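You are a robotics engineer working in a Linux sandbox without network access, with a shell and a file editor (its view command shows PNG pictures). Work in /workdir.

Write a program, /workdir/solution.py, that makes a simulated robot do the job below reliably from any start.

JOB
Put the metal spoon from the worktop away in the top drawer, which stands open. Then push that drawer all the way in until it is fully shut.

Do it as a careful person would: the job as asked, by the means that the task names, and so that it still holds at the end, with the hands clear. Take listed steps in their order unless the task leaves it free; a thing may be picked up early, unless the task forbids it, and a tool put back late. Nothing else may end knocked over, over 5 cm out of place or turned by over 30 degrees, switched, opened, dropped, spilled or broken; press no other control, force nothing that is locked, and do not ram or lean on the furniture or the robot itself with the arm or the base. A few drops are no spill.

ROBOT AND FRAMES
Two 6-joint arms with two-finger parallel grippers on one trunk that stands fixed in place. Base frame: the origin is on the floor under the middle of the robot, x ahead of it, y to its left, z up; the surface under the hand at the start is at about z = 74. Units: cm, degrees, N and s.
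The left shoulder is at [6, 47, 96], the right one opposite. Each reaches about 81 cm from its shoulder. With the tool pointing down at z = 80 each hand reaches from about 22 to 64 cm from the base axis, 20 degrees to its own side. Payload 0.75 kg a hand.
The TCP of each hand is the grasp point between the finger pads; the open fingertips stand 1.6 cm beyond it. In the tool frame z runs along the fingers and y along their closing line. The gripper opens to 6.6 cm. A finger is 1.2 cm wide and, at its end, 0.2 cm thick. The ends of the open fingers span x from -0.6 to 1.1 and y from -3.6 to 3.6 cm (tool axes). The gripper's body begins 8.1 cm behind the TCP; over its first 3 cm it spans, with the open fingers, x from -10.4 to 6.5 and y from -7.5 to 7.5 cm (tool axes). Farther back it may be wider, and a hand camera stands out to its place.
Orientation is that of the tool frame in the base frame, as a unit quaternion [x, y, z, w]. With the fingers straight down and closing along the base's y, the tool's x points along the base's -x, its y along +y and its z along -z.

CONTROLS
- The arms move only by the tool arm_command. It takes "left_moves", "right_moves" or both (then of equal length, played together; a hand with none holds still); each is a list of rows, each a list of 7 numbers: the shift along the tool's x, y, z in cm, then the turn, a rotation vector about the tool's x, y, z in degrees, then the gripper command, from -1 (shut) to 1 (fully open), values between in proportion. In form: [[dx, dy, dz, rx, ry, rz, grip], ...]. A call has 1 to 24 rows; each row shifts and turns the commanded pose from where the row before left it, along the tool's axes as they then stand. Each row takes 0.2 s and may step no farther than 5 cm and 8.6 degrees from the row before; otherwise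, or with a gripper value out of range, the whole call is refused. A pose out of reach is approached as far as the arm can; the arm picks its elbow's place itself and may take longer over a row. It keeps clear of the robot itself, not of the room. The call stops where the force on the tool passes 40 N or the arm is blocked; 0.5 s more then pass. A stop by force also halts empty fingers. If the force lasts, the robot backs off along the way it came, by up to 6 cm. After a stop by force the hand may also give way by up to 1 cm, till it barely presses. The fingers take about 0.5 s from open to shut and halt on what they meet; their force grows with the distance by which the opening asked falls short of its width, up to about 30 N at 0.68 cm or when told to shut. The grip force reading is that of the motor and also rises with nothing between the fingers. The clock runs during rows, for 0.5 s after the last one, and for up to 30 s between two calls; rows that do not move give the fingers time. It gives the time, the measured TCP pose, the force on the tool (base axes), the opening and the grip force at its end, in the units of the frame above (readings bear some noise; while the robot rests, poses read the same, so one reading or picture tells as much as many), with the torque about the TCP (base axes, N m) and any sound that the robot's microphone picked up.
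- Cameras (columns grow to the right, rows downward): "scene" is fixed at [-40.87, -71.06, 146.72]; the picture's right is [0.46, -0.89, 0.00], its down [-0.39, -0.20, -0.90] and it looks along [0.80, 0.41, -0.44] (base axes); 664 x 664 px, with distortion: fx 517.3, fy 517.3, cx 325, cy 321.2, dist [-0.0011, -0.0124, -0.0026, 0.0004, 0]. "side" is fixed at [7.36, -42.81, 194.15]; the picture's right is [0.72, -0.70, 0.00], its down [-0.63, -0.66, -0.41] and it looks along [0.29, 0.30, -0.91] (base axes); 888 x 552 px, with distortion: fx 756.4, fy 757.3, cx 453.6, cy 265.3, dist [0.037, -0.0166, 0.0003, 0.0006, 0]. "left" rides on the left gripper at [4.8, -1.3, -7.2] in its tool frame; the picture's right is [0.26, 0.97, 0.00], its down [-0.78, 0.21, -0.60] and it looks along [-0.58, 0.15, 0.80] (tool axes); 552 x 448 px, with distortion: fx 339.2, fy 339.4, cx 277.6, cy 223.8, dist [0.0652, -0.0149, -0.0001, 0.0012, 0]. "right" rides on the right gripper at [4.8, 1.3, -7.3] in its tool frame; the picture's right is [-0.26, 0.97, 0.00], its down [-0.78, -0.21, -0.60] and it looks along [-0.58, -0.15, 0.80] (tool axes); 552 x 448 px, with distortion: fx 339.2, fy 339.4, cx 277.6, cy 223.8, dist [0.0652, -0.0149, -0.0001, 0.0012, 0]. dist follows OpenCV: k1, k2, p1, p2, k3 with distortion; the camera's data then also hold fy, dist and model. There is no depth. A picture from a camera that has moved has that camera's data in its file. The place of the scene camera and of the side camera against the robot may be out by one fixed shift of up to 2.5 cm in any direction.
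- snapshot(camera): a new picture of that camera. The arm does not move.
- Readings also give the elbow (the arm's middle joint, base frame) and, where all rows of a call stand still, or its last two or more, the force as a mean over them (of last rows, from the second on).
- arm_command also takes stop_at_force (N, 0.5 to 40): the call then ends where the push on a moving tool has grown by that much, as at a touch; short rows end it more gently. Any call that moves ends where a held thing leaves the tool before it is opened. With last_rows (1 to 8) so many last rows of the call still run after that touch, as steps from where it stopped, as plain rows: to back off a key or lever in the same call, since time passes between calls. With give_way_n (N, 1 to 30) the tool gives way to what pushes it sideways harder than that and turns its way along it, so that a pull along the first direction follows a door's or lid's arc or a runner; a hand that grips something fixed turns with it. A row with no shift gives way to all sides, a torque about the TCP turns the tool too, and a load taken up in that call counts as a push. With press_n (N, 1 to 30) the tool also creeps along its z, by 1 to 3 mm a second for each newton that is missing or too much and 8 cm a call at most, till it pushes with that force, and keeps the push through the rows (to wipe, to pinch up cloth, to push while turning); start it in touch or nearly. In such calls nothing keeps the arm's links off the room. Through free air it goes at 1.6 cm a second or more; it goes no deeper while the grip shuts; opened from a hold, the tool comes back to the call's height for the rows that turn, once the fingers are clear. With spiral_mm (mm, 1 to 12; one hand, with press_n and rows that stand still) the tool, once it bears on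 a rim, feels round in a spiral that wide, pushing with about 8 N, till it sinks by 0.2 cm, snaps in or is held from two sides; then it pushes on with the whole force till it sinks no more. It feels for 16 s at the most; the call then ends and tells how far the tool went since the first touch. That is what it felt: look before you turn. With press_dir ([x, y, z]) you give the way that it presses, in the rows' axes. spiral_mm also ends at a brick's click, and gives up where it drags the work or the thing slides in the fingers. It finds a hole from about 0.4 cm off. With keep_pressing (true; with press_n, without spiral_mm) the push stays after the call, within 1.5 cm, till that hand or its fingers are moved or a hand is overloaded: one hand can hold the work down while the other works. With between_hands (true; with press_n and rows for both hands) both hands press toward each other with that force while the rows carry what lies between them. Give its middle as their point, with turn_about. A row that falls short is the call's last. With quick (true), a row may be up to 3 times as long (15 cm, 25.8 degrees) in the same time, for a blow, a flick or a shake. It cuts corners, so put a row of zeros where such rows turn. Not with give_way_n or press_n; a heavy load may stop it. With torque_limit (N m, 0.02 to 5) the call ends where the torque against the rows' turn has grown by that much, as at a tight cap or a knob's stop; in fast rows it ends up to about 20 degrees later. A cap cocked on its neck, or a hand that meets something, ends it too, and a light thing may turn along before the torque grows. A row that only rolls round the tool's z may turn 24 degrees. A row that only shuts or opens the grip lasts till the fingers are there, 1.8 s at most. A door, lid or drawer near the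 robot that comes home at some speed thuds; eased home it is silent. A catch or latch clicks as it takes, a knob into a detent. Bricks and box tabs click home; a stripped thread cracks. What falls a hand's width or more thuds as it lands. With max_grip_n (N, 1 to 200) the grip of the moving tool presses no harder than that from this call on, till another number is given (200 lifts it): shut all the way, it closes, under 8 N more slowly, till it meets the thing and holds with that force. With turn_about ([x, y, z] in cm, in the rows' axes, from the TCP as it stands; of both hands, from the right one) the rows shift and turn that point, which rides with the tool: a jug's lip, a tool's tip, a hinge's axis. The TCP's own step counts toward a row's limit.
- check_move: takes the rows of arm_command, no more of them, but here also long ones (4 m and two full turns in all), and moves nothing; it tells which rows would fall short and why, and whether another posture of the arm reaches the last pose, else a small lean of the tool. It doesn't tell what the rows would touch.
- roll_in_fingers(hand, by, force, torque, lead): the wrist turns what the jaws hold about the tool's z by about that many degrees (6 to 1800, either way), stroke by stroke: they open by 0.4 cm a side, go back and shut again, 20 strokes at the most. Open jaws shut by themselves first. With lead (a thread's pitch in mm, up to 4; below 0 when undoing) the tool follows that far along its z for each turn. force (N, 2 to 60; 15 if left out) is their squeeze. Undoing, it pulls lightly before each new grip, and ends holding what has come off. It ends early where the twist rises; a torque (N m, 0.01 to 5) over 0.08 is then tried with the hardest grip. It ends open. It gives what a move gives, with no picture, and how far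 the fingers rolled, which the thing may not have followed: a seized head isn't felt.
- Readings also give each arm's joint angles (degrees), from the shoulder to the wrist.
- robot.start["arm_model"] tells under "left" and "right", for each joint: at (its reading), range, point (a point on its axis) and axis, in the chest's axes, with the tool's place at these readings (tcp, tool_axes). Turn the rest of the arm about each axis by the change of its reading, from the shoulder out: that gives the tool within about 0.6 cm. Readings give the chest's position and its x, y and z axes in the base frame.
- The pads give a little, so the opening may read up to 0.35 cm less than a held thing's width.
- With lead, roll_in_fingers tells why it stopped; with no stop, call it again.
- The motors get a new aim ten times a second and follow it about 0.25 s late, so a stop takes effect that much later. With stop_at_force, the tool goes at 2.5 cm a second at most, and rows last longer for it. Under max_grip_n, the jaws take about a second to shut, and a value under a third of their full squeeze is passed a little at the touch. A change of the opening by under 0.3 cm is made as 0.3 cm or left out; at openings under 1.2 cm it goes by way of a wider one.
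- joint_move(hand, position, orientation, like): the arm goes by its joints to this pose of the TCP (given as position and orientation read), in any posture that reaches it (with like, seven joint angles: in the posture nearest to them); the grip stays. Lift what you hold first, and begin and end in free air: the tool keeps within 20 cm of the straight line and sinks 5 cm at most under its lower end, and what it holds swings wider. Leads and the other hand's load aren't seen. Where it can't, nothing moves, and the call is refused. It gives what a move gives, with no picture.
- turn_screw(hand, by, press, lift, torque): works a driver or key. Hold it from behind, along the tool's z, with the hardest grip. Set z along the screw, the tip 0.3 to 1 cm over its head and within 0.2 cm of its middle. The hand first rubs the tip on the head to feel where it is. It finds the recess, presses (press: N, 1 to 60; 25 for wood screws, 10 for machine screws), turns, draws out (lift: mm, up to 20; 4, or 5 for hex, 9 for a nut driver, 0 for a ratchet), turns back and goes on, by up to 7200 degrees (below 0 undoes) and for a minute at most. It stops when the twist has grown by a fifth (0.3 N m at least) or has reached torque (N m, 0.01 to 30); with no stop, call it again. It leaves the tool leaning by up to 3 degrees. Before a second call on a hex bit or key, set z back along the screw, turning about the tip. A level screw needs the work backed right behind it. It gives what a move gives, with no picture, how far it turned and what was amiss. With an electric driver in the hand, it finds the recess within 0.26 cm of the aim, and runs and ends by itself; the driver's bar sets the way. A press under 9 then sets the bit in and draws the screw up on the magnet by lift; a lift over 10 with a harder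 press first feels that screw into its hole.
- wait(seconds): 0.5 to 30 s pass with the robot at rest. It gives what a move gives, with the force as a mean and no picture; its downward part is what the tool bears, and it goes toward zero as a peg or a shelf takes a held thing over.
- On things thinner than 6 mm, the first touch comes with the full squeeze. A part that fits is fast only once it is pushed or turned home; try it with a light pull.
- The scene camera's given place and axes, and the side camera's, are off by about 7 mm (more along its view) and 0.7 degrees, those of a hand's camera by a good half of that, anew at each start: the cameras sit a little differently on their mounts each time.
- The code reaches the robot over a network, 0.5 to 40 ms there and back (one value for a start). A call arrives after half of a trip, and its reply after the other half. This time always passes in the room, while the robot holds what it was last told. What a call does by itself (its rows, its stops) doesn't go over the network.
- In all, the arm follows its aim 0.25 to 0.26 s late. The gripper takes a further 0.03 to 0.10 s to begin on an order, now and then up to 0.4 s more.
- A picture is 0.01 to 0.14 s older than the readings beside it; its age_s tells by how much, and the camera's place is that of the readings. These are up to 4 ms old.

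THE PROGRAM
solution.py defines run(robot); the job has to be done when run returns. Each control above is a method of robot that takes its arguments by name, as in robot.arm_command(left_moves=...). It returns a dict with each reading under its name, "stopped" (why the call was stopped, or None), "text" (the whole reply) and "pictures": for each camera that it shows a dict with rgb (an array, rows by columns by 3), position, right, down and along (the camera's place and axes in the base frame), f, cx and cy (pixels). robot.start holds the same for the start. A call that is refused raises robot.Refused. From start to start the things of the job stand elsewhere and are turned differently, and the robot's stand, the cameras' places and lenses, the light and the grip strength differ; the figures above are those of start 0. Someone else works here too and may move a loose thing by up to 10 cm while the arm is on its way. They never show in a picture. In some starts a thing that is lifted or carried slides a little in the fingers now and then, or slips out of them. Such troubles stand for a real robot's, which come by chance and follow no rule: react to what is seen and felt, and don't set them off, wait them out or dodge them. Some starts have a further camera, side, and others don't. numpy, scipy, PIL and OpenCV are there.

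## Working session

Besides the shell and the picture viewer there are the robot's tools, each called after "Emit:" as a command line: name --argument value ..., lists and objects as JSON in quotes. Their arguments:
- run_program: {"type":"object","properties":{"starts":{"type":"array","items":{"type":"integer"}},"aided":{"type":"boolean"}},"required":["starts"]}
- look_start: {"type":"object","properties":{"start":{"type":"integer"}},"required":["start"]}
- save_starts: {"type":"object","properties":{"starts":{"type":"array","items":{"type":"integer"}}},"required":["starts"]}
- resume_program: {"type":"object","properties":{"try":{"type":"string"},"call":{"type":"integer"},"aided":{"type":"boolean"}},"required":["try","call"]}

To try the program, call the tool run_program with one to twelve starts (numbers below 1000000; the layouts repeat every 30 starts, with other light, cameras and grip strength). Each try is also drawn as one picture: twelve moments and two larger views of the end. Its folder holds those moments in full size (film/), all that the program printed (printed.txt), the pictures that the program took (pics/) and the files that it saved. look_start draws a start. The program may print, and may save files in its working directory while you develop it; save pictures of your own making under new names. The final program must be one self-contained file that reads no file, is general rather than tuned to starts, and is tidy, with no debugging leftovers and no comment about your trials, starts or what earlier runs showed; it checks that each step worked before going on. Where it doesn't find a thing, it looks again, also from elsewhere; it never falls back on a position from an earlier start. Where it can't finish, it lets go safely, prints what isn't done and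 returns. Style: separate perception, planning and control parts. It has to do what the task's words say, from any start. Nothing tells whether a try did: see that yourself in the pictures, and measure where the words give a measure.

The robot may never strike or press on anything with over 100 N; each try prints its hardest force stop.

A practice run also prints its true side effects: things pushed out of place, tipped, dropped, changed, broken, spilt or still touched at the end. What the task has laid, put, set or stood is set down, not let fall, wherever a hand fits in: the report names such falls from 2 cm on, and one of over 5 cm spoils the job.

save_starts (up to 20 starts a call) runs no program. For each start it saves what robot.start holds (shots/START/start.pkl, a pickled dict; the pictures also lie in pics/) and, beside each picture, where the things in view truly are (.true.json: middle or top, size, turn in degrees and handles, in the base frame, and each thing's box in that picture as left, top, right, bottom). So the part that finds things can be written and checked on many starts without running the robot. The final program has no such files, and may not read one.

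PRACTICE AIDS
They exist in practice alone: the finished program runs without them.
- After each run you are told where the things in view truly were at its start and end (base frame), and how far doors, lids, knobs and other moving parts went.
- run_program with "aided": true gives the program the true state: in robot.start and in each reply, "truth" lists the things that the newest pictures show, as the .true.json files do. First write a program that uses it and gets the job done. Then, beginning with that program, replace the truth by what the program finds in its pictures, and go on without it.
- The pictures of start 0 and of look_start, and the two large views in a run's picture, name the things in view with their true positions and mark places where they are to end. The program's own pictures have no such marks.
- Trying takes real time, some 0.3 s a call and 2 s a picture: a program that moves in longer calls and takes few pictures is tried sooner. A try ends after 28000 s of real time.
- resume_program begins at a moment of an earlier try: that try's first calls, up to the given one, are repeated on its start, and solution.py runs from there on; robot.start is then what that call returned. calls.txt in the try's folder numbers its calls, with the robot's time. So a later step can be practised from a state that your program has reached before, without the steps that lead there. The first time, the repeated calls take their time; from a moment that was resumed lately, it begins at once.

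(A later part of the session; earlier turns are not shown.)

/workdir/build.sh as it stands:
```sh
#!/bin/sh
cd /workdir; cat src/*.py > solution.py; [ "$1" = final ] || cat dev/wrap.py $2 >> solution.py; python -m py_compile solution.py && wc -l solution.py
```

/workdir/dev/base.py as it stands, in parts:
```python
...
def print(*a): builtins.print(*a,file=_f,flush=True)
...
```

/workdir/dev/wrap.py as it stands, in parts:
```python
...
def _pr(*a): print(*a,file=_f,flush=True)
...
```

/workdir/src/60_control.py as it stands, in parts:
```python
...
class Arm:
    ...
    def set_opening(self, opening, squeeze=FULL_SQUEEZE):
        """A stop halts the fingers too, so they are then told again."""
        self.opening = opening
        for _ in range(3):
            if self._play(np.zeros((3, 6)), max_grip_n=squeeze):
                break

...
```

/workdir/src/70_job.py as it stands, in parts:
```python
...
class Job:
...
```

```bash
cd /workdir && python - <<'E'
import re
p=None
for l in open('runs/025_start12/trace.txt'):
    m=re.search(r'^(\S*)\s+t=(\S+) .*tub=(\[.*?\])',l)
    if m and m[3]!=p: print(m[1],m[2],m[3]); p=m[3]
E
grep -n "FORCED\|thud" runs/*/trace.txt | grep -v "010_\|011_" | cut -c1-230 | head -20
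```

```text
locate_unit.move 2.6 [65.0, -49.4, 92.7]
pick_up.approach.move 62.1 [65.0, -50.0, 92.7]
pick_up.touch_down.set_opening 64.1 [64.1, -49.9, 92.7]
pick_up.touch_down.press 66.2 [64.0, -49.9, 92.7]
pick_up.touch_down.press 72.6 [64.1, -49.9, 92.7]
pick_up.touch_down.back_off 73.4 [64.0, -49.9, 92.7]
pick_up.touch_down.press 76.8 [64.1, -49.9, 92.7]
pick_up.touch_down.press 79.0 [64.2, -50.0, 92.7]
pick_up.touch_down.back_off 79.7 [64.1, -50.0, 92.7]
pick_up.touch_down.press 85.3 [64.2, -50.0, 92.7]
pick_up.touch_down.back_off 86.0 [64.1, -50.0, 92.7]
pick_up.approach.move 100.0 [64.0, -50.8, 92.7]
pick_up.approach.move 101.3 [63.5, -51.5, 92.7]
pick_up.touch_down.set_opening 103.3 [62.6, -51.3, 92.7]
pick_up.touch_down.press 109.6 [62.7, -51.3, 92.7]
pick_up.touch_down.back_off 112.5 [62.6, -51.3, 92.7]
pick_up.touch_down.press 116.0 [62.7, -51.3, 92.7]
pick_up.touch_down.press 118.1 [62.8, -51.3, 92.7]
pick_up.touch_down.back_off 118.8 [62.7, -51.3, 92.7]
pick_up.touch_down.press 124.4 [62.8, -51.3, 92.7]
pick_up.touch_down.back_off 125.2 [62.7, -51.3, 92.7]
pick_up.approach.move 141.0 [62.8, -51.6, 92.7]
pick_up.touch_down.set_opening 142.9 [62.1, -51.4, 92.7]
pick_up.touch_down.back_off 145.8 [62.0, -51.4, 92.7]
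pick_up.touch_down.press 149.3 [62.1, -51.4, 92.7]
pick_up.touch_down.press 155.6 [62.2, -51.4, 92.7]
pick_up.touch_down.press 162.0 [62.3, -51.4, 92.7]
pick_up.approach.move 178.9 [62.1, -51.9, 92.7]
pick_up.approach.move 180.3 [61.6, -52.7, 92.7]
pick_up.approach.move 181.7 [61.3, -53.4, 92.7]
pick_up.touch_down.set_opening 183.7 [61.0, -53.3, 92.7]
pick_up.touch_down.press 196.3 [61.1, -53.3, 92.7]
pick_up.touch_down.press 202.7 [61.2, -53.3, 92.7]
pick_up.touch_down.back_off 205.6 [61.1, -53.3, 92.7]
pick_up.approach.move 220.0 [61.0, -54.4, 92.7]
pick_up.approach.move 221.4 [60.7, -55.1, 92.7]
pick_up.touch_down.set_opening 223.4 [60.3, -54.7, 92.7]
pick_up.touch_down.set_opening 236.1 [61.6, -55.9, 92.7]
pick_up.touch_down.press 238.2 [61.7, -56.0, 92.7]
set_down.press 261.7 [61.7, -55.9, 92.7]
set_down.press 263.9 [61.7, -55.6, 92.7]
set_down.press 266.0 [61.8, -55.6, 92.7]
set_down.set_opening 270.2 [62.1, -54.3, 92.7]
pick_up.touch_down.press 291.0 [62.1, -54.2, 92.7]
pick_up.touch_down.press 293.1 [62.2, -53.8, 92.7]
pick_up.touch_down.press 295.2 [62.3, -53.6, 92.7]
runs/019_start6001/trace.txt:31:FORCED DROP
runs/019_start6001/trace.txt:33:lay_in_drawer.carry.move     t=61.7 p=[47.66, -9.76, 100.97] h=45 ln=10 F=[-1. -2. -2.] w=0.0 q7=-3 dr=32.0 sp=[46.2, -9.9, 77.7],42.0,17  heard: thud
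runs/019_start6004/trace.txt:34:FORCED DROP
runs/019_start6004/trace.txt:36:lay_in_drawer.carry.move     t=48.5 p=[45.93, -15.82, 99.8] h=45 ln=2 F=[ 3.  3. -4.] w=0.0 q7=-7 dr=32.0 sp=[44.7, -16.8, 77.6],45.0,14  heard: thud
runs/019_start6009/trace.txt:30:FORCED DROP
runs/019_start6013/trace.txt:24:FORCED DROP
runs/019_start6016/trace.txt:21:FORCED DROP
runs/019_start6019/trace.txt:23:FORCED DROP
runs/019_start6019/trace.txt:25:lay_in_drawer.carry.move     t=38.6 p=[45.25, -13.59, 99.42] h=45 ln=2 F=[-7. -7. -8.] w=0.0 q7=-4 dr=32.0 sp=[41.9, -17.4, 77.7],46.0,17  heard: thud
runs/019_start6023/trace.txt:27:FORCED DROP
runs/019_start6026/trace.txt:22:FORCED DROP
runs/019_start6026/trace.txt:24:lay_in_drawer.carry.move     t=42.2 p=[43.75, -12.51, 95.32] h=45 ln=1 F=[0. 0. 1.] w=0.0 q7=-2 dr=32.0 sp=[42.2, -13.6, 77.6],45.0,0  heard: thud
```

```bash
cd /workdir && cat dev/x_slip.py; for s in 6009 6013 6016 6023; do grep -A3 "FORCED" runs/019_start$s/trace.txt | cut -c1-200; done; cat > dev/x_drop_top.py <<'E'


# ---- dev: one forced drop over the worktop, right after the lift
_lay=Job.lay_in_drawer; _st={'done':False}
def lay(self,from_drawer):
    if not _st['done']:
        _st['done']=True; _pr('FORCED DROP')
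        self.arm.set_opening(2); self.arm.set_opening(0); self.has_spoon=False
        return False
    return _lay(self,from_drawer)
Job.lay_in_drawer=lay
E
./build.sh "" dev/x_drop_top.py
```

```text
# ---- dev experiment: no side camera, one forced drop
_init=_Robot.__init__; _cmd=_Robot.arm_command
def _i(s,r):
    _init(s,r); s.start['pictures']={k:v for k,v in s.start['pictures'].items() if k!='side'}
    rng=np.random.default_rng(int(s.start['pictures']['scene']['rgb'].sum())); s.at=rng.uniform(0,1); s.done=False; s.way=None
def _c(s,**kw):
    if not s.done and 'lay_in_drawer.carry' in _where():
        p=np.array(s.last['right_position']); rows=kw['right_moves']
        f=_sys._getframe(2); n=len(f.f_locals['path'])-1
        if s.way is None: s.way=max(1,int(n*(0.7+0.5*s.at)))
        if s.way<=len(rows):
            s.done=True; k=s.way
            _pr('FORCED DROP')
            _cmd(s,right_moves=rows[:k]); l=_cmd(s,right_moves=[[0]*6+[-0.4]]*2+[[0]*6+[-1]]*3); l['stopped']='forced'; return l
        s.way-=len(rows)
    return _cmd(s,**kw)
_Robot.__init__=_i; _Robot.arm_command=_c
FORCED DROP
lay_in_drawer.carry.move     t=49.9 p=[49.55, -11.88, 101.48] h=46 ln=12 F=[-20. -18.  -9.] w=0.36 q7=-6 dr=32.0 sp=[48.4, -12.7, 100.8],44.0,8 
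lay_in_drawer.carry.move     t=52.7 p=[49.55, -11.87, 101.49] h=46 ln=12 F=[-4. -4. -3.] w=0.0 q7=-6 dr=32.0 sp=[48.1, -14.3, 77.6],46.0,14 
look_at.travel.move          t=54.2 p=[40.28, -18.79, 102.4] h=39 ln=1 F=[14. 12.  3.] w=6.6 q7=1 dr=32.0 sp=[48.1, -14.3, 77.6],46.0,14 
FORCED DROP
lay_in_drawer.carry.move     t=46.1 p=[44.49, -12.39, 94.0] h=44 ln=1 F=[2. 3. 5.] w=0.38 q7=-2 dr=32.0 sp=[43.4, -12.5, 93.3],42.0,10 
lay_in_drawer.carry.move     t=48.0 p=[44.5, -12.38, 93.62] h=44 ln=1 F=[5. 5. 6.] w=0.0 q7=-2 dr=32.0 sp=[42.1, -12.2, 77.6],30.0,4 
travel.rise.move             t=49.6 p=[44.33, -12.53, 99.93] h=44 ln=1 F=[-14. -12.  -7.] w=0.0 q7=-2 dr=32.0 sp=[42.1, -12.2, 77.6],30.0,4 
FORCED DROP
lay_in_drawer.carry.move     t=41.2 p=[46.76, -9.2, 98.88] h=46 ln=9 F=[2. 1. 5.] w=0.31 q7=-2 dr=32.0 sp=[45.8, -10.4, 98.1],40.0,17 
lay_in_drawer.carry.move     t=43.1 p=[46.69, -9.19, 98.46] h=46 ln=8 F=[2. 1. 5.] w=0.0 q7=-2 dr=32.0 sp=[45.8, -10.4, 77.6],42.0,0 
travel.rise.move             t=44.0 p=[46.56, -9.1, 99.74] h=45 ln=8 F=[-17. -14. -10.] w=0.0 q7=-2 dr=32.0 sp=[45.8, -10.4, 77.6],42.0,0 
FORCED DROP
lay_in_drawer.carry.move     t=46.6 p=[50.42, -13.05, 96.0] h=45 ln=6 F=[5. 4. 7.] w=0.34 q7=-8 dr=32.0 sp=[49.7, -13.6, 95.1],49.0,17 
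lay_in_drawer.carry.move     t=48.3 p=[50.22, -13.12, 95.52] h=45 ln=5 F=[-22. -18.  -7.] w=0.0 q7=-8 dr=32.0 sp=[49.6, -13.7, 77.7],47.0,17 
travel.rise.move             t=49.6 p=[50.25, -13.1, 98.05] h=45 ln=7 F=[-2. -1. -9.] w=0.0 q7=-8 dr=32.0 sp=[49.6, -13.7, 77.7],47.0,17 
1029 solution.py
```

Emit:
run_program --starts '[9001,9003,9004,9007,9010,9013]' --aided true

```text
start 9001: the program ran to its end; ended at 137 s after 71 calls; force stops 0; side effects: none; picture: runs/044_start9001/film.png
truly, at the start (base frame, cm): spoon middle [48.6, -36.1, 91.9], turned -168.0 degrees; top sink unit drawer inside top [61.9, -11.8, 76.8], turned -135.0 degrees; top sink unit drawer middle [57.2, -7.1, 78.7], slid to 32.0 (shut 0.0, open 47.5)
truly, at the end (base frame, cm): spoon middle [69.0, -32.8, 77.7], turned 45.0 degrees; top sink unit drawer middle [79.9, -29.7, 78.7], slid to -0.0 (shut 0.0, open 47.5)
truly, parts that move: top sink unit drawer slides from 0 (shut) to 475 (open) mm: 320 at the start, -0 to 320.1 on the way, -0 at the end; second sink unit drawer slides from 0 (shut) to 475 (open) mm: 0 at the start, 0 to 0 on the way, 0 at the end; third sink unit drawer slides from 0 (shut) to 475 (open) mm: 0 at the start, 0 to 0 on the way, 0 at the end
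The spoon lies in the top drawer, and the drawer is shut.

start 9003: the program ran to its end; ended at 134 s after 73 calls; force stops 0; side effects: none; picture: runs/044_start9003/film.png
truly, at the start (base frame, cm): spoon middle [52.2, -36.3, 91.9], turned -133.0 degrees; top sink unit drawer inside top [58.4, -15.3, 76.8], turned -135.0 degrees; top sink unit drawer middle [53.7, -10.6, 78.7], slid to 32.0 (shut 0.0, open 47.5); tub of dish soap paste middle [64.6, -49.0, 92.7], turned -135.0 degrees; oven glove middle [78.7, -24.8, 92.4], turned -130.0 degrees
truly, at the end (base frame, cm): spoon middle [66.4, -36.4, 77.7], turned 50.0 degrees; top sink unit drawer middle [76.3, -33.3, 78.7], slid to -0.0 (shut 0.0, open 47.5)
truly, parts that move: top sink unit drawer slides from 0 (shut) to 475 (open) mm: 320 at the start, 0 to 320 on the way, -0 at the end; second sink unit drawer slides from 0 (shut) to 475 (open) mm: 0 at the start, 0 to 0 on the way, 0 at the end; third sink unit drawer slides from 0 (shut) to 475 (open) mm: 0 at the start, 0 to 0 on the way, 0 at the end
The spoon lies in the top drawer, and the drawer is shut.

start 9004: the program ran to its end; ended at 124 s after 72 calls; force stops 0; side effects: none; picture: runs/044_start9004/film.png
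truly, at the start (base frame, cm): spoon middle [42.7, -46.5, 91.9], turned 10.0 degrees; top sink unit drawer inside top [58.4, -15.3, 76.8], turned -135.0 degrees; top sink unit drawer middle [53.7, -10.6, 78.7], slid to 32.0 (shut 0.0, open 47.5)
truly, at the end (base frame, cm): spoon middle [65.5, -36.0, 77.7], turned 46.0 degrees; top sink unit drawer middle [76.3, -33.3, 78.7], slid to -0.0 (shut 0.0, open 47.5)
truly, parts that move: top sink unit drawer slides from 0 (shut) to 475 (open) mm: 320 at the start, -0 to 320 on the way, -0 at the end; second sink unit drawer slides from 0 (shut) to 475 (open) mm: 0 at the start, 0 to 0 on the way, 0 at the end; third sink unit drawer slides from 0 (shut) to 475 (open) mm: 0 at the start, 0 to 0 on the way, 0 at the end
The spoon lies in the top drawer, and the drawer is shut.

start 9007: the program ran to its end; ended at 125 s after 70 calls; force stops 0; side effects: none; picture: runs/044_start9007/film.png
truly, at the start (base frame, cm): spoon middle [45.7, -46.0, 91.9], turned 140.0 degrees; top sink unit drawer inside top [58.4, -15.3, 76.8], turned -135.0 degrees; top sink unit drawer middle [53.7, -10.6, 78.7], slid to 32.0 (shut 0.0, open 47.5)
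truly, at the end (base frame, cm): spoon middle [67.3, -35.7, 77.7], turned 40.0 degrees; top sink unit drawer middle [76.3, -33.3, 78.7], slid to -0.0 (shut 0.0, open 47.5)
truly, parts that move: top sink unit drawer slides from 0 (shut) to 475 (open) mm: 320 at the start, 0 to 320 on the way, -0 at the end; second sink unit drawer slides from 0 (shut) to 475 (open) mm: 0 at the start, 0 to 0 on the way, 0 at the end; tap spout turns from 0 (shut) to 60 (open) degrees: 0 at the start, 0 to 0 on the way, 0 at the end; third sink unit drawer slides from 0 (shut) to 475 (open) mm: 0 at the start, 0 to 0 on the way, 0 at the end
The spoon lies in the top drawer, and the drawer is shut.

start 9010: the program ran to its end; ended at 132 s after 78 calls; force stops 0; side effects: none; picture: runs/044_start9010/film.png
truly, at the start (base frame, cm): spoon middle [48.9, -46.7, 91.9], turned 61.0 degrees; top sink unit drawer inside top [58.4, -15.3, 76.8], turned -135.0 degrees; top sink unit drawer middle [53.7, -10.6, 78.7], slid to 32.0 (shut 0.0, open 47.5); tub of dish soap paste middle [64.1, -48.5, 92.7], turned -135.0 degrees; oven glove middle [78.7, -24.8, 92.4], turned -130.0 degrees
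truly, at the end (base frame, cm): spoon middle [66.1, -35.7, 77.7], turned 45.0 degrees; top sink unit drawer middle [76.3, -33.3, 78.7], slid to -0.0 (shut 0.0, open 47.5)
truly, parts that move: top sink unit drawer slides from 0 (shut) to 475 (open) mm: 320 at the start, -0 to 321.7 on the way, -0 at the end; tap spout turns from 0 (shut) to 60 (open) degrees: 0 at the start, 0 to 0 on the way, 0 at the end; second sink unit drawer slides from 0 (shut) to 475 (open) mm: 0 at the start, 0 to 0 on the way, 0 at the end; third sink unit drawer slides from 0 (shut) to 475 (open) mm: 0 at the start, 0 to 0 on the way, 0 at the end
The spoon lies in the top drawer, and the drawer is shut.

start 9013: the program ran to its end; ended at 199 s after 107 calls; force stops 0; side effects: none; picture: runs/044_start9013/film.png
truly, at the start (base frame, cm): spoon middle [43.7, -49.3, 91.9], turned -177.0 degrees; top sink unit drawer inside top [58.4, -15.3, 76.8], turned -135.0 degrees; top sink unit drawer middle [53.7, -10.6, 78.7], slid to 32.0 (shut 0.0, open 47.5)
truly, at the end (base frame, cm): spoon middle [64.0, -34.9, 77.7], turned 52.0 degrees; top sink unit drawer middle [76.3, -33.3, 78.7], slid to -0.0 (shut 0.0, open 47.5)
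truly, parts that move: top sink unit drawer slides from 0 (shut) to 475 (open) mm: 320 at the start, -0 to 320 on the way, -0 at the end; second sink unit drawer slides from 0 (shut) to 475 (open) mm: 0 at the start, 0 to 0 on the way, 0 at the end; tap spout turns from 0 (shut) to 60 (open) degrees: 0 at the start, 0 to 0 on the way, 0 at the end; third sink unit drawer slides from 0 (shut) to 475 (open) mm: 0 at the start, 0 to 0 on the way, 0 at the end
The spoon lies in the top drawer, and the drawer is shut.
```

```bash
cd /workdir && for s in 9001 9003 9004 9007 9010; do grep -A2 -B1 "FORCED" runs/044_start$s/trace.txt | sed -n '1p;4p' | grep -o 'sp=[^ ]* [^ ]* [^ ]*' | paste - -; done; cut -c1-175 runs/044_start9013/trace.txt | sed -n '18,100p'
```

```text
sp=[48.2, -35.5, 104.2],-158.0,46	sp=[52.3, -34.7, 91.9],-158.0,17
sp=[52.3, -36.5, 103.4],-133.0,18	sp=[52.6, -36.7, 91.9],-132.0,0
sp=[42.7, -46.6, 103.2],10.0,3	sp=[41.9, -46.6, 91.9],12.0,2
sp=[45.7, -45.7, 102.8],141.0,6	sp=[46.1, -45.8, 91.9],140.0,0
sp=[52.7, -49.2, 103.3],36.0,98	sp=[49.0, -58.0, 92.0],44.0,1
approach.travel.move         t=33.2 p=[52.12, -51.74, 110.67] h=-162 ln=4 F=[-19.   3. -11.] w=6.6 q7=157 dr=32.0 sp=[49.7, -50.8, 91.9],-178.0,14 tub=[64.9, -53.9, 92.7] 
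approach.travel.move         t=34.1 p=[53.58, -52.21, 110.09] h=-176 ln=4 F=[-21.   3. -12.] w=6.6 q7=170 dr=32.0 sp=[49.7, -50.8, 91.9],-178.0,14 tub=[64.9, -53.9, 92.7] 
    [11] find_spoon [ 49.79 -50.75  91.  ] -179 score=0.60
pick_up.approach.move        t=36.5 p=[53.22, -50.94, 101.47] h=-175 ln=1 F=[14. -3.  5.] w=6.6 q7=170 dr=32.0 sp=[49.7, -50.8, 91.9],-178.0,14 tub=[64.9, -53.9, 92.7] 
    [12] find_spoon [ 49.43 -50.4   91.  ] -179 score=0.70
pick_up.approach.move        t=38.8 p=[48.28, -50.51, 97.08] h=-175 ln=1 F=[17. -2.  1.] w=6.6 q7=170 dr=32.0 sp=[49.7, -50.8, 91.9],-178.0,14 tub=[64.9, -53.9, 92.7] 
    [13] find_spoon [ 49.07 -50.3   91.  ] -178 score=0.67
pick_up.touch_down.set_opening t=40.7 p=[48.23, -50.49, 97.07] h=-175 ln=1 F=[ 9. -1. -3.] w=4.3 q7=170 dr=32.0 sp=[49.7, -50.8, 91.9],-178.0,14 tub=[64.9, -53.9, 92.7] 
pick_up.touch_down.press     t=42.9 p=[48.21, -50.47, 95.55] h=-175 ln=0 F=[ 8. -1.  4.] w=4.3 q7=170 dr=32.0 sp=[49.7, -50.8, 91.9],-178.0,14 tub=[64.9, -53.9, 92.7] 
pick_up.touch_down.press     t=45.0 p=[48.28, -50.47, 93.74] h=-175 ln=1 F=[ 2. -1.  6.] w=4.3 q7=170 dr=32.0 sp=[49.7, -50.8, 91.9],-178.0,14 tub=[64.9, -53.9, 92.7] 
pick_up.touch_down.press     t=47.2 p=[48.28, -50.52, 92.61] h=-175 ln=1 F=[-3.  1.  8.] w=4.26 q7=170 dr=32.0 sp=[49.7, -50.8, 91.9],-178.0,14 tub=[64.9, -53.9, 92.7] 
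pick_up.touch_down.press     t=49.3 p=[48.27, -50.51, 92.62] h=-175 ln=1 F=[ 1.  1. 10.] w=4.28 q7=170 dr=32.0 sp=[49.7, -50.8, 91.9],-178.0,14 tub=[64.9, -53.9, 92.7] 
    [14] find_spoon [ 49.2  -50.36  91.  ] -179 score=0.57
pick_up.ease                 t=50.8 p=[48.25, -50.49, 92.64] h=-175 ln=1 F=[-10.   0.   0.] w=4.3 q7=170 dr=32.0 sp=[49.7, -50.8, 91.9],-178.0,14 tub=[64.9, -53.9, 92.7] 
pick_up.set_opening          t=52.1 p=[48.13, -50.51, 92.59] h=-175 ln=1 F=[ 2. -0.  6.] w=0.34 q7=170 dr=32.0 sp=[49.6, -50.4, 91.9],-176.0,1 tub=[64.9, -53.9, 92.7] 
pick_up.carry.move           t=54.5 p=[48.17, -50.4, 103.92] h=-175 ln=2 F=[-1.  1. -8.] w=0.33 q7=170 dr=32.0 sp=[49.6, -50.2, 103.1],-175.0,3 tub=[64.9, -53.9, 92.7] 
FORCED DROP
lay.set_opening              t=55.9 p=[48.17, -50.37, 104.05] h=-175 ln=2 F=[-0.  1. -7.] w=2.03 q7=170 dr=32.0 sp=[50.0, -50.2, 91.9],-174.0,0 tub=[64.9, -53.9, 92.7]  heard:
lay.set_opening              t=57.2 p=[48.19, -50.34, 104.17] h=-175 ln=2 F=[-2.  0. -7.] w=0.0 q7=170 dr=32.0 sp=[50.0, -50.2, 91.9],-174.0,0 tub=[64.9, -53.9, 92.7] 
look_at.travel.move          t=62.6 p=[36.68, -49.62, 117.46] h=-11 ln=0 F=[ 1.  0. -7.] w=6.6 q7=7 dr=32.0 sp=[50.0, -50.2, 91.9],-174.0,0 tub=[64.9, -53.9, 92.7] 
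look_at.travel.move          t=63.4 p=[36.2, -49.55, 118.04] h=-5 ln=0 F=[ 0.  1. -8.] w=6.6 q7=-0 dr=32.0 sp=[50.0, -50.2, 91.9],-174.0,0 tub=[64.9, -53.9, 92.7] 
    [15] find_spoon [ 47.76 -52.07  91.  ] -176 score=0.73
approach.travel.move         t=69.3 p=[51.38, -47.51, 110.95] h=150 ln=13 F=[-18.  -3. -11.] w=6.6 q7=-148 dr=32.0 sp=[50.0, -50.2, 91.9],-174.0,0 tub=[64.9, -53.9, 92.7] 
approach.travel.move         t=70.7 p=[54.06, -47.21, 109.7] h=176 ln=15 F=[-22.  -4. -12.] w=6.6 q7=-174 dr=32.0 sp=[50.0, -50.2, 91.9],-174.0,0 tub=[64.9, -53.9, 92.7] 
    [16] find_spoon [ 48.73 -50.63  91.  ] -175 score=0.72
pick_up.approach.move        t=73.0 p=[52.0, -47.53, 100.55] h=176 ln=15 F=[20.  4.  4.] w=6.6 q7=-170 dr=32.0 sp=[50.0, -50.2, 91.9],-174.0,0 tub=[64.9, -53.9, 92.7] 
    [17] find_spoon [ 48.71 -50.42  91.  ] -175 score=0.71
pick_up.approach.move        t=75.1 p=[49.18, -49.24, 98.89] h=176 ln=6 F=[18.  1.  2.] w=6.6 q7=-175 dr=32.0 sp=[50.0, -50.2, 91.9],-174.0,0 tub=[64.9, -53.9, 92.7] 
    [18] find_spoon [ 49.29 -50.15  91.  ] -175 score=0.68
pick_up.approach.move        t=76.5 p=[49.05, -49.24, 98.71] h=176 ln=5 F=[17.  0.  2.] w=6.6 q7=-175 dr=32.0 sp=[50.0, -50.2, 91.9],-174.0,0 tub=[64.9, -53.9, 92.7] 
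    [19] find_spoon [ 49.54 -50.1   91.  ] -175 score=0.69
pick_up.touch_down.set_opening t=78.4 p=[49.03, -49.28, 98.71] h=176 ln=5 F=[17.  0.  3.] w=4.3 q7=-175 dr=32.0 sp=[50.0, -50.2, 91.9],-174.0,0 tub=[64.9, -53.9, 92.7] 
pick_up.touch_down.press     t=80.5 p=[49.01, -49.41, 97.05] h=176 ln=5 F=[10.  0.  4.] w=4.3 q7=-175 dr=32.0 sp=[50.0, -50.2, 91.9],-174.0,0 tub=[64.9, -53.9, 92.7] 
pick_up.touch_down.press     t=82.7 p=[49.13, -49.64, 95.32] h=176 ln=6 F=[2. 1. 6.] w=4.3 q7=-175 dr=32.0 sp=[50.0, -50.2, 91.9],-174.0,0 tub=[64.9, -53.9, 92.7] 
pick_up.touch_down.press     t=84.8 p=[49.08, -49.86, 92.85] h=176 ln=6 F=[2. 1. 5.] w=4.3 q7=-175 dr=32.0 sp=[50.0, -50.2, 91.9],-174.0,0 tub=[64.9, -53.9, 92.7] 
pick_up.touch_down.press     t=87.0 p=[49.1, -49.87, 92.7] h=176 ln=6 F=[-3.  1.  6.] w=4.32 q7=-175 dr=32.0 sp=[50.0, -50.2, 91.9],-174.0,0 tub=[64.9, -53.9, 92.7] 
pick_up.touch_down.press     t=89.1 p=[49.1, -49.88, 92.7] h=176 ln=6 F=[-2.  2.  8.] w=4.32 q7=-175 dr=32.0 sp=[50.0, -50.2, 91.9],-174.0,0 tub=[64.9, -53.9, 92.7] 
    [20] find_spoon [ 49.5  -50.04  91.  ] -176 score=0.53
pick_up.ease                 t=90.8 p=[49.0, -49.89, 92.72] h=175 ln=6 F=[-11.  -1.  -2.] w=4.3 q7=-175 dr=32.0 sp=[50.0, -50.2, 91.9],-174.0,0 tub=[64.9, -53.9, 92.7] 
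pick_up.set_opening          t=92.2 p=[48.95, -49.9, 92.71] h=175 ln=5 F=[-2. -0.  2.] w=0.0 q7=-175 dr=32.0 sp=[50.0, -50.4, 92.7],-176.0,95 tub=[64.9, -53.9, 92.7] 
pick_up.set_opening          t=93.5 p=[48.95, -49.91, 92.7] h=175 ln=5 F=[-2.  0.  3.] w=3.0 q7=-175 dr=32.0 sp=[49.8, -50.3, 91.9],-158.0,0 tub=[64.9, -53.9, 92.7] 
travel.rise.move             t=95.3 p=[48.87, -49.96, 98.94] h=167 ln=2 F=[ 1.  0. -8.] w=3.0 q7=-170 dr=32.0 sp=[49.8, -50.3, 91.9],-158.0,0 tub=[64.9, -53.9, 92.7] 
look_at.travel.move          t=100.6 p=[36.87, -50.63, 116.72] h=7 ln=1 F=[-1.  0. -8.] w=6.6 q7=-13 dr=32.0 sp=[49.8, -50.3, 91.9],-158.0,0 tub=[64.9, -53.9, 92.7] 
look_at.travel.move          t=101.6 p=[35.72, -50.72, 118.17] h=-7 ln=1 F=[ 1.  1. -7.] w=6.6 q7=-1 dr=32.0 sp=[49.8, -50.3, 91.9],-158.0,0 tub=[64.9, -53.9, 92.7] 
    [21] find_spoon [ 47.65 -52.04  91.  ] -158 score=0.72
approach.travel.move         t=107.6 p=[52.97, -53.5, 109.71] h=-159 ln=14 F=[-21.   5. -12.] w=6.6 q7=148 dr=32.0 sp=[49.8, -50.3, 91.9],-158.0,0 tub=[64.9, -53.9, 92.7] 
    [22] find_spoon [ 48.73 -50.33  91.  ] -159 score=0.64
pick_up.approach.move        t=110.1 p=[52.82, -51.81, 102.3] h=-160 ln=15 F=[ 3. -1.  6.] w=6.6 q7=150 dr=32.0 sp=[49.8, -50.3, 91.9],-158.0,0 tub=[64.9, -53.9, 92.7] 
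    [23] find_spoon [ 48.92 -50.27  91.  ] -159 score=0.75
pick_up.approach.move        t=112.4 p=[47.82, -50.45, 96.42] h=-159 ln=2 F=[17. -2.  1.] w=6.6 q7=154 dr=32.0 sp=[49.8, -50.3, 91.9],-158.0,0 tub=[64.9, -53.9, 92.7] 
    [24] find_spoon [ 48.6  -50.45  91.  ] -158 score=0.62
pick_up.touch_down.set_opening t=114.6 p=[47.75, -50.46, 96.35] h=-159 ln=2 F=[12. -1. -0.] w=4.3 q7=154 dr=32.0 sp=[49.8, -50.3, 91.9],-158.0,0 tub=[64.9, -53.9, 92.7] 
pick_up.touch_down.press     t=116.7 p=[47.74, -50.43, 95.0] h=-159 ln=1 F=[ 7. -0.  5.] w=4.3 q7=154 dr=32.0 sp=[49.8, -50.3, 91.9],-158.0,0 tub=[64.9, -53.9, 92.7] 
pick_up.touch_down.press     t=118.9 p=[47.73, -50.45, 93.08] h=-159 ln=0 F=[2. 0. 6.] w=4.3 q7=154 dr=32.0 sp=[49.8, -50.3, 91.9],-158.0,0 tub=[64.9, -53.9, 92.7] 
pick_up.touch_down.press     t=121.0 p=[47.79, -50.45, 92.62] h=-159 ln=0 F=[-0. -1.  6.] w=4.29 q7=154 dr=32.0 sp=[49.8, -50.3, 91.9],-158.0,0 tub=[64.9, -53.9, 92.7] 
pick_up.touch_down.press     t=123.2 p=[47.79, -50.44, 92.62] h=-159 ln=0 F=[-2.  1.  5.] w=4.29 q7=155 dr=32.0 sp=[49.8, -50.3, 91.9],-158.0,0 tub=[64.9, -53.9, 92.7] 
    [25] find_spoon [ 48.92 -50.3   91.  ] -159 score=0.51
pick_up.ease                 t=124.8 p=[47.65, -50.4, 92.64] h=-159 ln=0 F=[-8.  0. -2.] w=4.3 q7=154 dr=32.0 sp=[49.8, -50.3, 91.9],-158.0,0 tub=[64.9, -53.9, 92.7] 
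pick_up.set_opening          t=126.2 p=[47.63, -50.41, 92.63] h=-159 ln=0 F=[-0.  0.  4.] w=0.27 q7=154 dr=32.0 sp=[49.6, -49.9, 92.0],-158.0,23 tub=[64.9, -53.9, 92.7] 
pick_up.carry.move           t=128.5 p=[47.82, -50.42, 103.91] h=-159 ln=2 F=[ 0. -0. -8.] w=0.26 q7=154 dr=32.0 sp=[49.8, -49.8, 103.2],-157.0,22 tub=[64.9, -53.9, 92.7] 
lay_in_drawer.carry.move     t=133.9 p=[54.27, -34.35, 106.65] h=-7 ln=10 F=[-18.  -5.  -8.] w=0.26 q7=21 dr=32.0 sp=[52.4, -33.6, 105.8],-6.0,35 tub=[64.9, -53.9, 92.7] 
lay_in_drawer.carry.move     t=138.2 p=[44.31, -13.09, 100.6] h=45 ln=2 F=[-15. -15.  -7.] w=0.26 q7=-2 dr=32.0 sp=[42.4, -13.8, 99.8],47.0,27 tub=[64.9, -53.9, 92.7] 
lay_in_drawer.carry.move     t=140.6 p=[44.15, -12.51, 87.81] h=45 ln=0 F=[3. 2. 4.] w=0.26 q7=-2 dr=32.0 sp=[42.2, -13.1, 87.1],46.0,29 tub=[64.9, -53.9, 92.7] 
lay_in_drawer.set_down.press t=142.7 p=[44.2, -12.53, 85.33] h=45 ln=0 F=[2. 2. 4.] w=0.26 q7=-3 dr=32.0 sp=[42.3, -13.1, 84.6],46.0,29 tub=[64.9, -53.9, 92.7] 
lay_in_drawer.set_down.press t=144.8 p=[44.23, -12.53, 82.92] h=45 ln=0 F=[2. 2. 4.] w=0.23 q7=-3 dr=32.0 sp=[42.3, -13.1, 82.2],46.0,34 tub=[64.9, -53.9, 92.7] 
lay_in_drawer.set_down.press t=147.0 p=[44.26, -12.51, 80.46] h=45 ln=0 F=[2. 3. 5.] w=0.23 q7=-3 dr=32.0 sp=[42.4, -13.1, 79.8],46.0,34 tub=[64.9, -53.9, 92.7] 
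lay_in_drawer.set_down.press t=149.2 p=[44.36, -12.44, 78.36] h=45 ln=1 F=[2. 1. 7.] w=0.0 q7=-3 dr=32.0 sp=[42.2, -13.0, 78.4],48.0,93 tub=[64.9, -53.9, 92.7] 
lay_in_drawer.set_down.press t=151.3 p=[44.39, -12.48, 78.23] h=45 ln=1 F=[ 0.  1. 10.] w=0.0 q7=-3 dr=32.0 sp=[42.2, -13.0, 78.3],48.0,95 tub=[64.9, -53.9, 92.7] 
lay_in_drawer.set_down.press t=153.4 p=[44.39, -12.48, 78.23] h=45 ln=1 F=[-1. -0. 11.] w=0.0 q7=-3 dr=32.0 sp=[42.2, -13.0, 78.3],48.0,94 tub=[64.9, -53.9, 92.7] 
lay_in_drawer.set_down.ease  t=154.2 p=[44.39, -12.48, 78.23] h=45 ln=1 F=[-1. -1.  7.] w=0.0 q7=-3 dr=32.0 sp=[42.2, -13.0, 78.3],48.0,94 tub=[64.9, -53.9, 92.7] 
lay_in_drawer.set_down.set_opening t=155.6 p=[43.89, -11.93, 78.3] h=45 ln=1 F=[-4.  0.  8.] w=2.95 q7=-3 dr=31.63 sp=[41.3, -12.1, 77.7],51.0,17 tub=[64.9, -53.9, 92.7] 
travel.rise.move             t=159.1 p=[44.22, -12.38, 97.9] h=45 ln=3 F=[-0. -0. -7.] w=3.0 q7=-3 dr=31.63 sp=[41.5, -12.4, 77.7],52.0,17 tub=[64.9, -53.9, 92.7] 
look_at.travel.move          t=160.7 p=[35.37, -20.08, 104.74] h=43 ln=1 F=[12.  9.  6.] w=6.6 q7=-0 dr=31.63 sp=[41.5, -12.4, 77.7],52.0,17 tub=[64.9, -53.9, 92.7] 
    [26] find_spoon [ 41.33 -16.04  76.8 ] 51 score=0.70
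shut_drawer.travel.move      t=164.9 p=[23.82, -2.26, 83.92] h=45 ln=25 F=[0. 4. 4.] w=0.0 q7=39 dr=31.63 sp=[41.5, -12.4, 77.7],52.0,17 tub=[64.9, -53.9, 92.7] 
shut_drawer.move             t=170.2 p=[38.4, -17.05, 82.1] h=45 ln=47 F=[-1.  5.  3.] w=0.0 q7=42 dr=17.24 sp=[51.7, -22.6, 77.7],52.0,17 tub=[64.9, -53.9, 92.7] 
shut_drawer.move             t=173.3 p=[46.22, -24.76, 82.19] h=45 ln=64 F=[0. 8. 5.] w=0.0 q7=48 dr=5.66 sp=[59.8, -30.8, 77.7],52.0,17 tub=[64.9, -53.9, 92.7] 
shut_drawer.ease_home.press  t=175.4 p=[46.66, -25.2, 82.16] h=45 ln=65 F=[0. 8. 3.] w=0.0 q7=49 dr=5.02 sp=[60.3, -31.2, 77.7],52.0,17 tub=[64.9, -53.9, 92.7] 
shut_drawer.ease_home.press  t=177.6 p=[47.05, -25.63, 82.1] h=45 ln=65 F=[-1.  8.  4.] w=0.0 q7=49 dr=4.42 sp=[60.7, -31.7, 77.7],52.0,17 tub=[64.9, -53.9, 92.7] 
shut_drawer.ease_home.press  t=179.7 p=[47.45, -26.01, 82.06] h=45 ln=65 F=[-1.  9.  3.] w=0.0 q7=49 dr=3.88 sp=[61.1, -32.1, 77.7],52.0,17 tub=[64.9, -53.9, 92.7] 
shut_drawer.ease_home.press  t=181.9 p=[47.78, -26.38, 82.03] h=45 ln=65 F=[ 1. 10.  2.] w=0.0 q7=49 dr=3.38 sp=[61.5, -32.4, 77.7],52.0,17 tub=[64.9, -53.9, 92.7] 
shut_drawer.ease_home.press  t=184.0 p=[48.15, -26.78, 81.94] h=45 ln=65 F=[1. 8. 1.] w=0.0 q7=48 dr=2.82 sp=[61.9, -32.8, 77.7],52.0,17 tub=[64.9, -53.9, 92.7] 
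shut_drawer.ease_home.press  t=186.2 p=[48.53, -27.17, 81.94] h=45 ln=65 F=[0. 9. 1.] w=0.0 q7=48 dr=2.29 sp=[62.2, -33.2, 77.7],52.0,17 tub=[64.9, -53.9, 92.7] 
```

```bash
cd /workdir && ./build.sh final && diff dev/final_8db6.py solution.py; awk 'length>100' solution.py; sha1sum solution.py; grep -n "open(\|pickle\|truth" solution.py
```

```text
979 solution.py
497a498
> CARRY_Z = WORKTOP_Z + SPOON_HALF + 5  # room for a spoon that has swung down in the fingers
561,562c562,563
<     def above(self, pose, lean=NO_LEAN):
<         return self.reaching(at_height(pose.position, CLEAR_Z), pose.heading, lean)
---
>     def above(self, pose, lean=NO_LEAN, z=CLEAR_Z):
>         return self.reaching(at_height(pose.position, z), pose.heading, lean)
602c603
<         return self.reaching(unit.to_base(7, LAY_V - 2, CLEAR_Z), unit.heading + 90)
---
>         return self.reaching(unit.to_base(7, LAY_V - 2, CARRY_Z), unit.heading + 90)
620c621
< FULL_WIDTH = 6.6
---
> FULL_WIDTH, FULL_SQUEEZE = 6.6, 200
694c695
<     def set_opening(self, opening):
---
>     def set_opening(self, opening, squeeze=FULL_SQUEEZE):
698c699
<             if self._play(np.zeros((3, 6))):
---
>             if self._play(np.zeros((3, 6)), max_grip_n=squeeze):
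729c730
< FLATTENING_STROKES = (-2, -2, -2, 5, 3)
---
> FLATTENING_STROKES, FLATTENING_SQUEEZE = (-2, -2, -2, 5, 3), 6
918c919
<         return self.carry(self.plan.above(arm.pose), step=1.5)
---
>         return self.carry(self.plan.above(arm.pose, z=CARRY_Z), step=1.5)
929c930
<         """Lower the spoon till it bears, draw it out flat if it hangs aslant, and let go.
---
>         """Lower the spoon till it bears and let go. If aslant, it is drawn flat in a light grip.
937a939
>             arm.set_opening(0, FLATTENING_SQUEEZE)
272000dd4753923750e97267ccc6be4e836873fb  solution.py
```

Emit:
run_program --starts '[10020,10021,10022,10023,10024,10025,10026,10027,10028,10029,10030,10031]'

```text
start 10020: the program ran to its end; ended at 96 s after 55 calls; force stops 0; side effects: none; picture: runs/045_start10020/film.png
truly, at the start (base frame, cm): spoon middle [49.6, -40.2, 91.9], turned 140.0 degrees; top sink unit drawer inside top [58.4, -15.3, 76.8], turned -135.0 degrees; top sink unit drawer middle [53.7, -10.6, 78.7], slid to 32.0 (shut 0.0, open 47.5); tub of dish soap paste middle [63.5, -55.3, 92.7], turned -135.0 degrees; oven glove middle [78.7, -24.8, 92.4], turned -130.0 degrees
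truly, at the end (base frame, cm): spoon middle [65.9, -36.8, 77.7], turned 48.0 degrees; top sink unit drawer middle [76.3, -33.3, 78.7], slid to -0.0 (shut 0.0, open 47.5)
truly, parts that move: top sink unit drawer slides from 0 (shut) to 475 (open) mm: 320 at the start, -0 to 321.9 on the way, -0 at the end; second sink unit drawer slides from 0 (shut) to 475 (open) mm: 0 at the start, 0 to 0 on the way, 0 at the end; third sink unit drawer slides from 0 (shut) to 475 (open) mm: 0 at the start, 0 to 0 on the way, 0 at the end
The spoon lies in the top drawer, and the drawer is shut.

start 10021: the program ran to its end; ended at 107 s after 52 calls; force stops 0; side effects: none; picture: runs/045_start10021/film.png
truly, at the start (base frame, cm): spoon middle [48.6, -36.1, 91.9], turned -168.0 degrees; top sink unit drawer inside top [61.9, -11.8, 76.8], turned -135.0 degrees; top sink unit drawer middle [57.2, -7.1, 78.7], slid to 32.0 (shut 0.0, open 47.5); tub of dish soap paste middle [67.7, -51.1, 92.7], turned -135.0 degrees
truly, at the end (base frame, cm): spoon middle [69.7, -32.6, 77.7], turned 41.0 degrees; top sink unit drawer middle [79.9, -29.7, 78.7], slid to -0.0 (shut 0.0, open 47.5)
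truly, parts that move: top sink unit drawer slides from 0 (shut) to 475 (open) mm: 320 at the start, 0 to 320.3 on the way, -0 at the end; second sink unit drawer slides from 0 (shut) to 475 (open) mm: 0 at the start, 0 to 0 on the way, 0 at the end; third sink unit drawer slides from 0 (shut) to 475 (open) mm: 0 at the start, 0 to 0 on the way, 0 at the end
The spoon lies in the top drawer, and the drawer is shut.

start 10022: the program ran to its end; ended at 96 s after 50 calls; force stops 0; side effects: none; picture: runs/045_start10022/film.png
truly, at the start (base frame, cm): spoon middle [41.0, -49.2, 91.9], turned 123.0 degrees; top sink unit drawer inside top [58.4, -15.3, 76.8], turned -135.0 degrees; top sink unit drawer middle [53.7, -10.6, 78.7], slid to 32.0 (shut 0.0, open 47.5); tub of dish soap paste middle [64.3, -48.7, 92.7], turned -135.0 degrees
truly, at the end (base frame, cm): spoon middle [66.1, -36.0, 77.7], turned 44.0 degrees; top sink unit drawer middle [76.3, -33.3, 78.7], slid to -0.0 (shut 0.0, open 47.5)
truly, parts that move: top sink unit drawer slides from 0 (shut) to 475 (open) mm: 320 at the start, -0 to 320 on the way, -0 at the end; tap spout turns from 0 (shut) to 60 (open) degrees: 0 at the start, 0 to 0 on the way, 0 at the end; second sink unit drawer slides from 0 (shut) to 475 (open) mm: 0 at the start, 0 to 0 on the way, 0 at the end; third sink unit drawer slides from 0 (shut) to 475 (open) mm: 0 at the start, 0 to 0 on the way, 0 at the end
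The spoon lies in the top drawer, and the drawer is shut.

start 10023: the program ran to its end; ended at 103 s after 53 calls; force stops 0; side effects: none; picture: runs/045_start10023/film.png
truly, at the start (base frame, cm): spoon middle [52.2, -36.3, 91.9], turned -133.0 degrees; top sink unit drawer inside top [58.4, -15.3, 76.8], turned -135.0 degrees; top sink unit drawer middle [53.7, -10.6, 78.7], slid to 32.0 (shut 0.0, open 47.5)
truly, at the end (base frame, cm): spoon middle [65.9, -36.7, 77.7], turned 52.0 degrees; top sink unit drawer middle [76.3, -33.3, 78.7], slid to -0.0 (shut 0.0, open 47.5)
truly, parts that move: top sink unit drawer slides from 0 (shut) to 475 (open) mm: 320 at the start, 0 to 320 on the way, -0 at the end; second sink unit drawer slides from 0 (shut) to 475 (open) mm: 0 at the start, 0 to 0 on the way, 0 at the end; third sink unit drawer slides from 0 (shut) to 475 (open) mm: 0 at the start, 0 to 0 on the way, 0 at the end
The spoon lies in the top drawer, and the drawer is shut.

start 10024: the program ran to its end; ended at 101 s after 53 calls; force stops 0; side effects: none; picture: runs/045_start10024/film.png
truly, at the start (base frame, cm): spoon middle [42.7, -46.5, 91.9], turned 10.0 degrees; top sink unit drawer inside top [58.4, -15.3, 76.8], turned -135.0 degrees; top sink unit drawer middle [53.7, -10.6, 78.7], slid to 32.0 (shut 0.0, open 47.5); tub of dish soap paste middle [62.7, -47.2, 92.7], turned -135.0 degrees
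truly, at the end (base frame, cm): spoon middle [64.9, -36.8, 77.7], turned 44.0 degrees; top sink unit drawer middle [76.3, -33.3, 78.7], slid to -0.0 (shut 0.0, open 47.5)
truly, parts that move: top sink unit drawer slides from 0 (shut) to 475 (open) mm: 320 at the start, 0 to 320 on the way, -0 at the end; second sink unit drawer slides from 0 (shut) to 475 (open) mm: 0 at the start, 0 to 0 on the way, 0 at the end; third sink unit drawer slides from 0 (shut) to 475 (open) mm: 0 at the start, 0 to 0 on the way, 0 at the end
The spoon lies in the top drawer, and the drawer is shut.

start 10025: the program ran to its end; ended at 100 s after 53 calls; force stops 0; side effects: none; picture: runs/045_start10025/film.png
truly, at the start (base frame, cm): spoon middle [48.7, -48.6, 91.9], turned 6.0 degrees; top sink unit drawer inside top [58.4, -15.3, 76.8], turned -135.0 degrees; top sink unit drawer middle [53.7, -10.6, 78.7], slid to 32.0 (shut 0.0, open 47.5)
truly, at the end (base frame, cm): spoon middle [64.6, -37.1, 77.7], turned 40.0 degrees; top sink unit drawer middle [76.3, -33.3, 78.7], slid to -0.0 (shut 0.0, open 47.5)
truly, parts that move: top sink unit drawer slides from 0 (shut) to 475 (open) mm: 320 at the start, -0 to 320 on the way, -0 at the end; second sink unit drawer slides from 0 (shut) to 475 (open) mm: 0 at the start, 0 to 0 on the way, 0 at the end; third sink unit drawer slides from 0 (shut) to 475 (open) mm: 0 at the start, 0 to 0 on the way, 0 at the end
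The spoon lies in the top drawer, and the drawer is shut.

start 10026: the program ran to its end; ended at 97 s after 49 calls; force stops 0; side effects: none; picture: runs/045_start10026/film.png
truly, at the start (base frame, cm): spoon middle [49.6, -40.4, 91.9], turned -100.0 degrees; top sink unit drawer inside top [58.4, -15.3, 76.8], turned -135.0 degrees; top sink unit drawer middle [53.7, -10.6, 78.7], slid to 32.0 (shut 0.0, open 47.5); tub of dish soap paste middle [62.6, -56.1, 92.7], turned -135.0 degrees
truly, at the end (base frame, cm): spoon middle [65.9, -35.7, 77.7], turned 48.0 degrees; top sink unit drawer middle [76.3, -33.3, 78.7], slid to -0.0 (shut 0.0, open 47.5)
truly, parts that move: top sink unit drawer slides from 0 (shut) to 475 (open) mm: 320 at the start, -0 to 320.2 on the way, -0 at the end; second sink unit drawer slides from 0 (shut) to 475 (open) mm: 0 at the start, 0 to 0 on the way, 0 at the end; third sink unit drawer slides from 0 (shut) to 475 (open) mm: 0 at the start, 0 to 0 on the way, 0 at the end
The spoon lies in the top drawer, and the drawer is shut.

start 10027: the program ran to its end; ended at 95 s after 50 calls; force stops 0; side effects: none; picture: runs/045_start10027/film.png
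truly, at the start (base frame, cm): spoon middle [45.7, -46.0, 91.9], turned 140.0 degrees; top sink unit drawer inside top [58.4, -15.3, 76.8], turned -135.0 degrees; top sink unit drawer middle [53.7, -10.6, 78.7], slid to 32.0 (shut 0.0, open 47.5); tub of dish soap paste middle [62.9, -47.4, 92.7], turned -135.0 degrees
truly, at the end (base frame, cm): spoon middle [66.3, -35.2, 77.7], turned 40.0 degrees; top sink unit drawer middle [76.3, -33.3, 78.7], slid to -0.0 (shut 0.0, open 47.5)
truly, parts that move: top sink unit drawer slides from 0 (shut) to 475 (open) mm: 320 at the start, 0 to 320 on the way, -0 at the end; second sink unit drawer slides from 0 (shut) to 475 (open) mm: 0 at the start, 0 to 0 on the way, 0 at the end; third sink unit drawer slides from 0 (shut) to 475 (open) mm: 0 at the start, 0 to 0 on the way, 0 at the end
The spoon lies in the top drawer, and the drawer is shut.

start 10028: the program ran to its end; ended at 104 s after 53 calls; force stops 0; side effects: none; picture: runs/045_start10028/film.png
truly, at the start (base frame, cm): spoon middle [49.8, -38.6, 91.9], turned 137.0 degrees; top sink unit drawer inside top [58.4, -15.3, 76.8], turned -135.0 degrees; top sink unit drawer middle [53.7, -10.6, 78.7], slid to 32.0 (shut 0.0, open 47.5); tap spout middle [44.4, -97.0, 118.2], turned to 0.0 degrees (shut 0.0, open 60.0); tap lever middle [45.7, -106.8, 98.2], turned to 0.0 degrees (shut 0.0, open 40.0); plug middle [62.9, -88.7, 92.6], turned -135.0 degrees
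truly, at the end (base frame, cm): spoon middle [65.7, -36.1, 77.7], turned 45.0 degrees; top sink unit drawer middle [76.3, -33.3, 78.7], slid to -0.0 (shut 0.0, open 47.5)
truly, parts that move: top sink unit drawer slides from 0 (shut) to 475 (open) mm: 320 at the start, 0 to 320 on the way, -0 at the end; tap spout turns from 0 (shut) to 60 (open) degrees: 0 at the start, 0 to 0 on the way, 0 at the end; tap lever turns from 0 (shut) to 40 (open) degrees: 0 at the start, 0 to 0 on the way, 0 at the end; second sink unit drawer slides from 0 (shut) to 475 (open) mm: 0 at the start, 0 to 0 on the way, 0 at the end; third sink unit drawer slides from 0 (shut) to 475 (open) mm: 0 at the start, 0 to 0 on the way, 0 at the end
The spoon lies in the top drawer, and the drawer is shut.

start 10029: the program ran to its end; ended at 133 s after 71 calls; force stops 0; side effects: none; picture: runs/045_start10029/film.png
truly, at the start (base frame, cm): spoon middle [58.1, -33.5, 91.9], turned 96.0 degrees; top sink unit drawer inside top [61.9, -11.8, 76.8], turned -135.0 degrees; top sink unit drawer middle [57.2, -7.1, 78.7], slid to 32.0 (shut 0.0, open 47.5); tap spout middle [47.9, -93.5, 118.2], turned to 0.0 degrees (shut 0.0, open 60.0)
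truly, at the end (base frame, cm): spoon middle [69.1, -32.2, 77.7], turned 45.0 degrees; top sink unit drawer middle [79.9, -29.7, 78.7], slid to -0.0 (shut 0.0, open 47.5)
truly, parts that move: top sink unit drawer slides from 0 (shut) to 475 (open) mm: 320 at the start, 0 to 320 on the way, -0 at the end; tap spout turns from 0 (shut) to 60 (open) degrees: 0 at the start, 0 to 0 on the way, 0 at the end; second sink unit drawer slides from 0 (shut) to 475 (open) mm: 0 at the start, 0 to 0 on the way, 0 at the end; third sink unit drawer slides from 0 (shut) to 475 (open) mm: 0 at the start, 0 to 0 on the way, 0 at the end
The spoon lies in the top drawer, and the drawer is shut.

start 10030: the program ran to its end; ended at 98 s after 50 calls; force stops 0; side effects: none; picture: runs/045_start10030/film.png
truly, at the start (base frame, cm): spoon middle [48.9, -46.7, 91.9], turned 61.0 degrees; top sink unit drawer inside top [58.4, -15.3, 76.8], turned -135.0 degrees; top sink unit drawer middle [53.7, -10.6, 78.7], slid to 32.0 (shut 0.0, open 47.5)
truly, at the end (base frame, cm): spoon middle [66.5, -35.2, 77.7], turned 44.0 degrees; top sink unit drawer middle [76.3, -33.3, 78.7], slid to -0.0 (shut 0.0, open 47.5)
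truly, parts that move: top sink unit drawer slides from 0 (shut) to 475 (open) mm: 320 at the start, 0 to 320 on the way, -0 at the end; second sink unit drawer slides from 0 (shut) to 475 (open) mm: 0 at the start, 0 to 0 on the way, 0 at the end; third sink unit drawer slides from 0 (shut) to 475 (open) mm: 0 at the start, 0 to 0 on the way, 0 at the end
The spoon lies in the top drawer, and the drawer is shut.

start 10031: the program ran to its end; ended at 95 s after 50 calls; force stops 0; side effects: none; picture: runs/045_start10031/film.png
truly, at the start (base frame, cm): spoon middle [55.4, -41.6, 91.9], turned 113.0 degrees; top sink unit drawer inside top [58.4, -15.3, 76.8], turned -135.0 degrees; top sink unit drawer middle [53.7, -10.6, 78.7], slid to 32.0 (shut 0.0, open 47.5); tub of dish soap paste middle [69.3, -53.7, 92.7], turned -135.0 degrees; oven glove middle [78.7, -24.8, 92.4], turned -130.0 degrees
truly, at the end (base frame, cm): spoon middle [66.6, -35.3, 77.7], turned 43.0 degrees; top sink unit drawer middle [76.3, -33.3, 78.7], slid to -0.0 (shut 0.0, open 47.5)
truly, parts that move: top sink unit drawer slides from 0 (shut) to 475 (open) mm: 320 at the start, 0 to 320 on the way, -0 at the end; second sink unit drawer slides from 0 (shut) to 475 (open) mm: 0 at the start, 0 to 0 on the way, 0 at the end; third sink unit drawer slides from 0 (shut) to 475 (open) mm: 0 at the start, 0 to 0 on the way, 0 at the end
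The spoon lies in the top drawer, and the drawer is shut.
```

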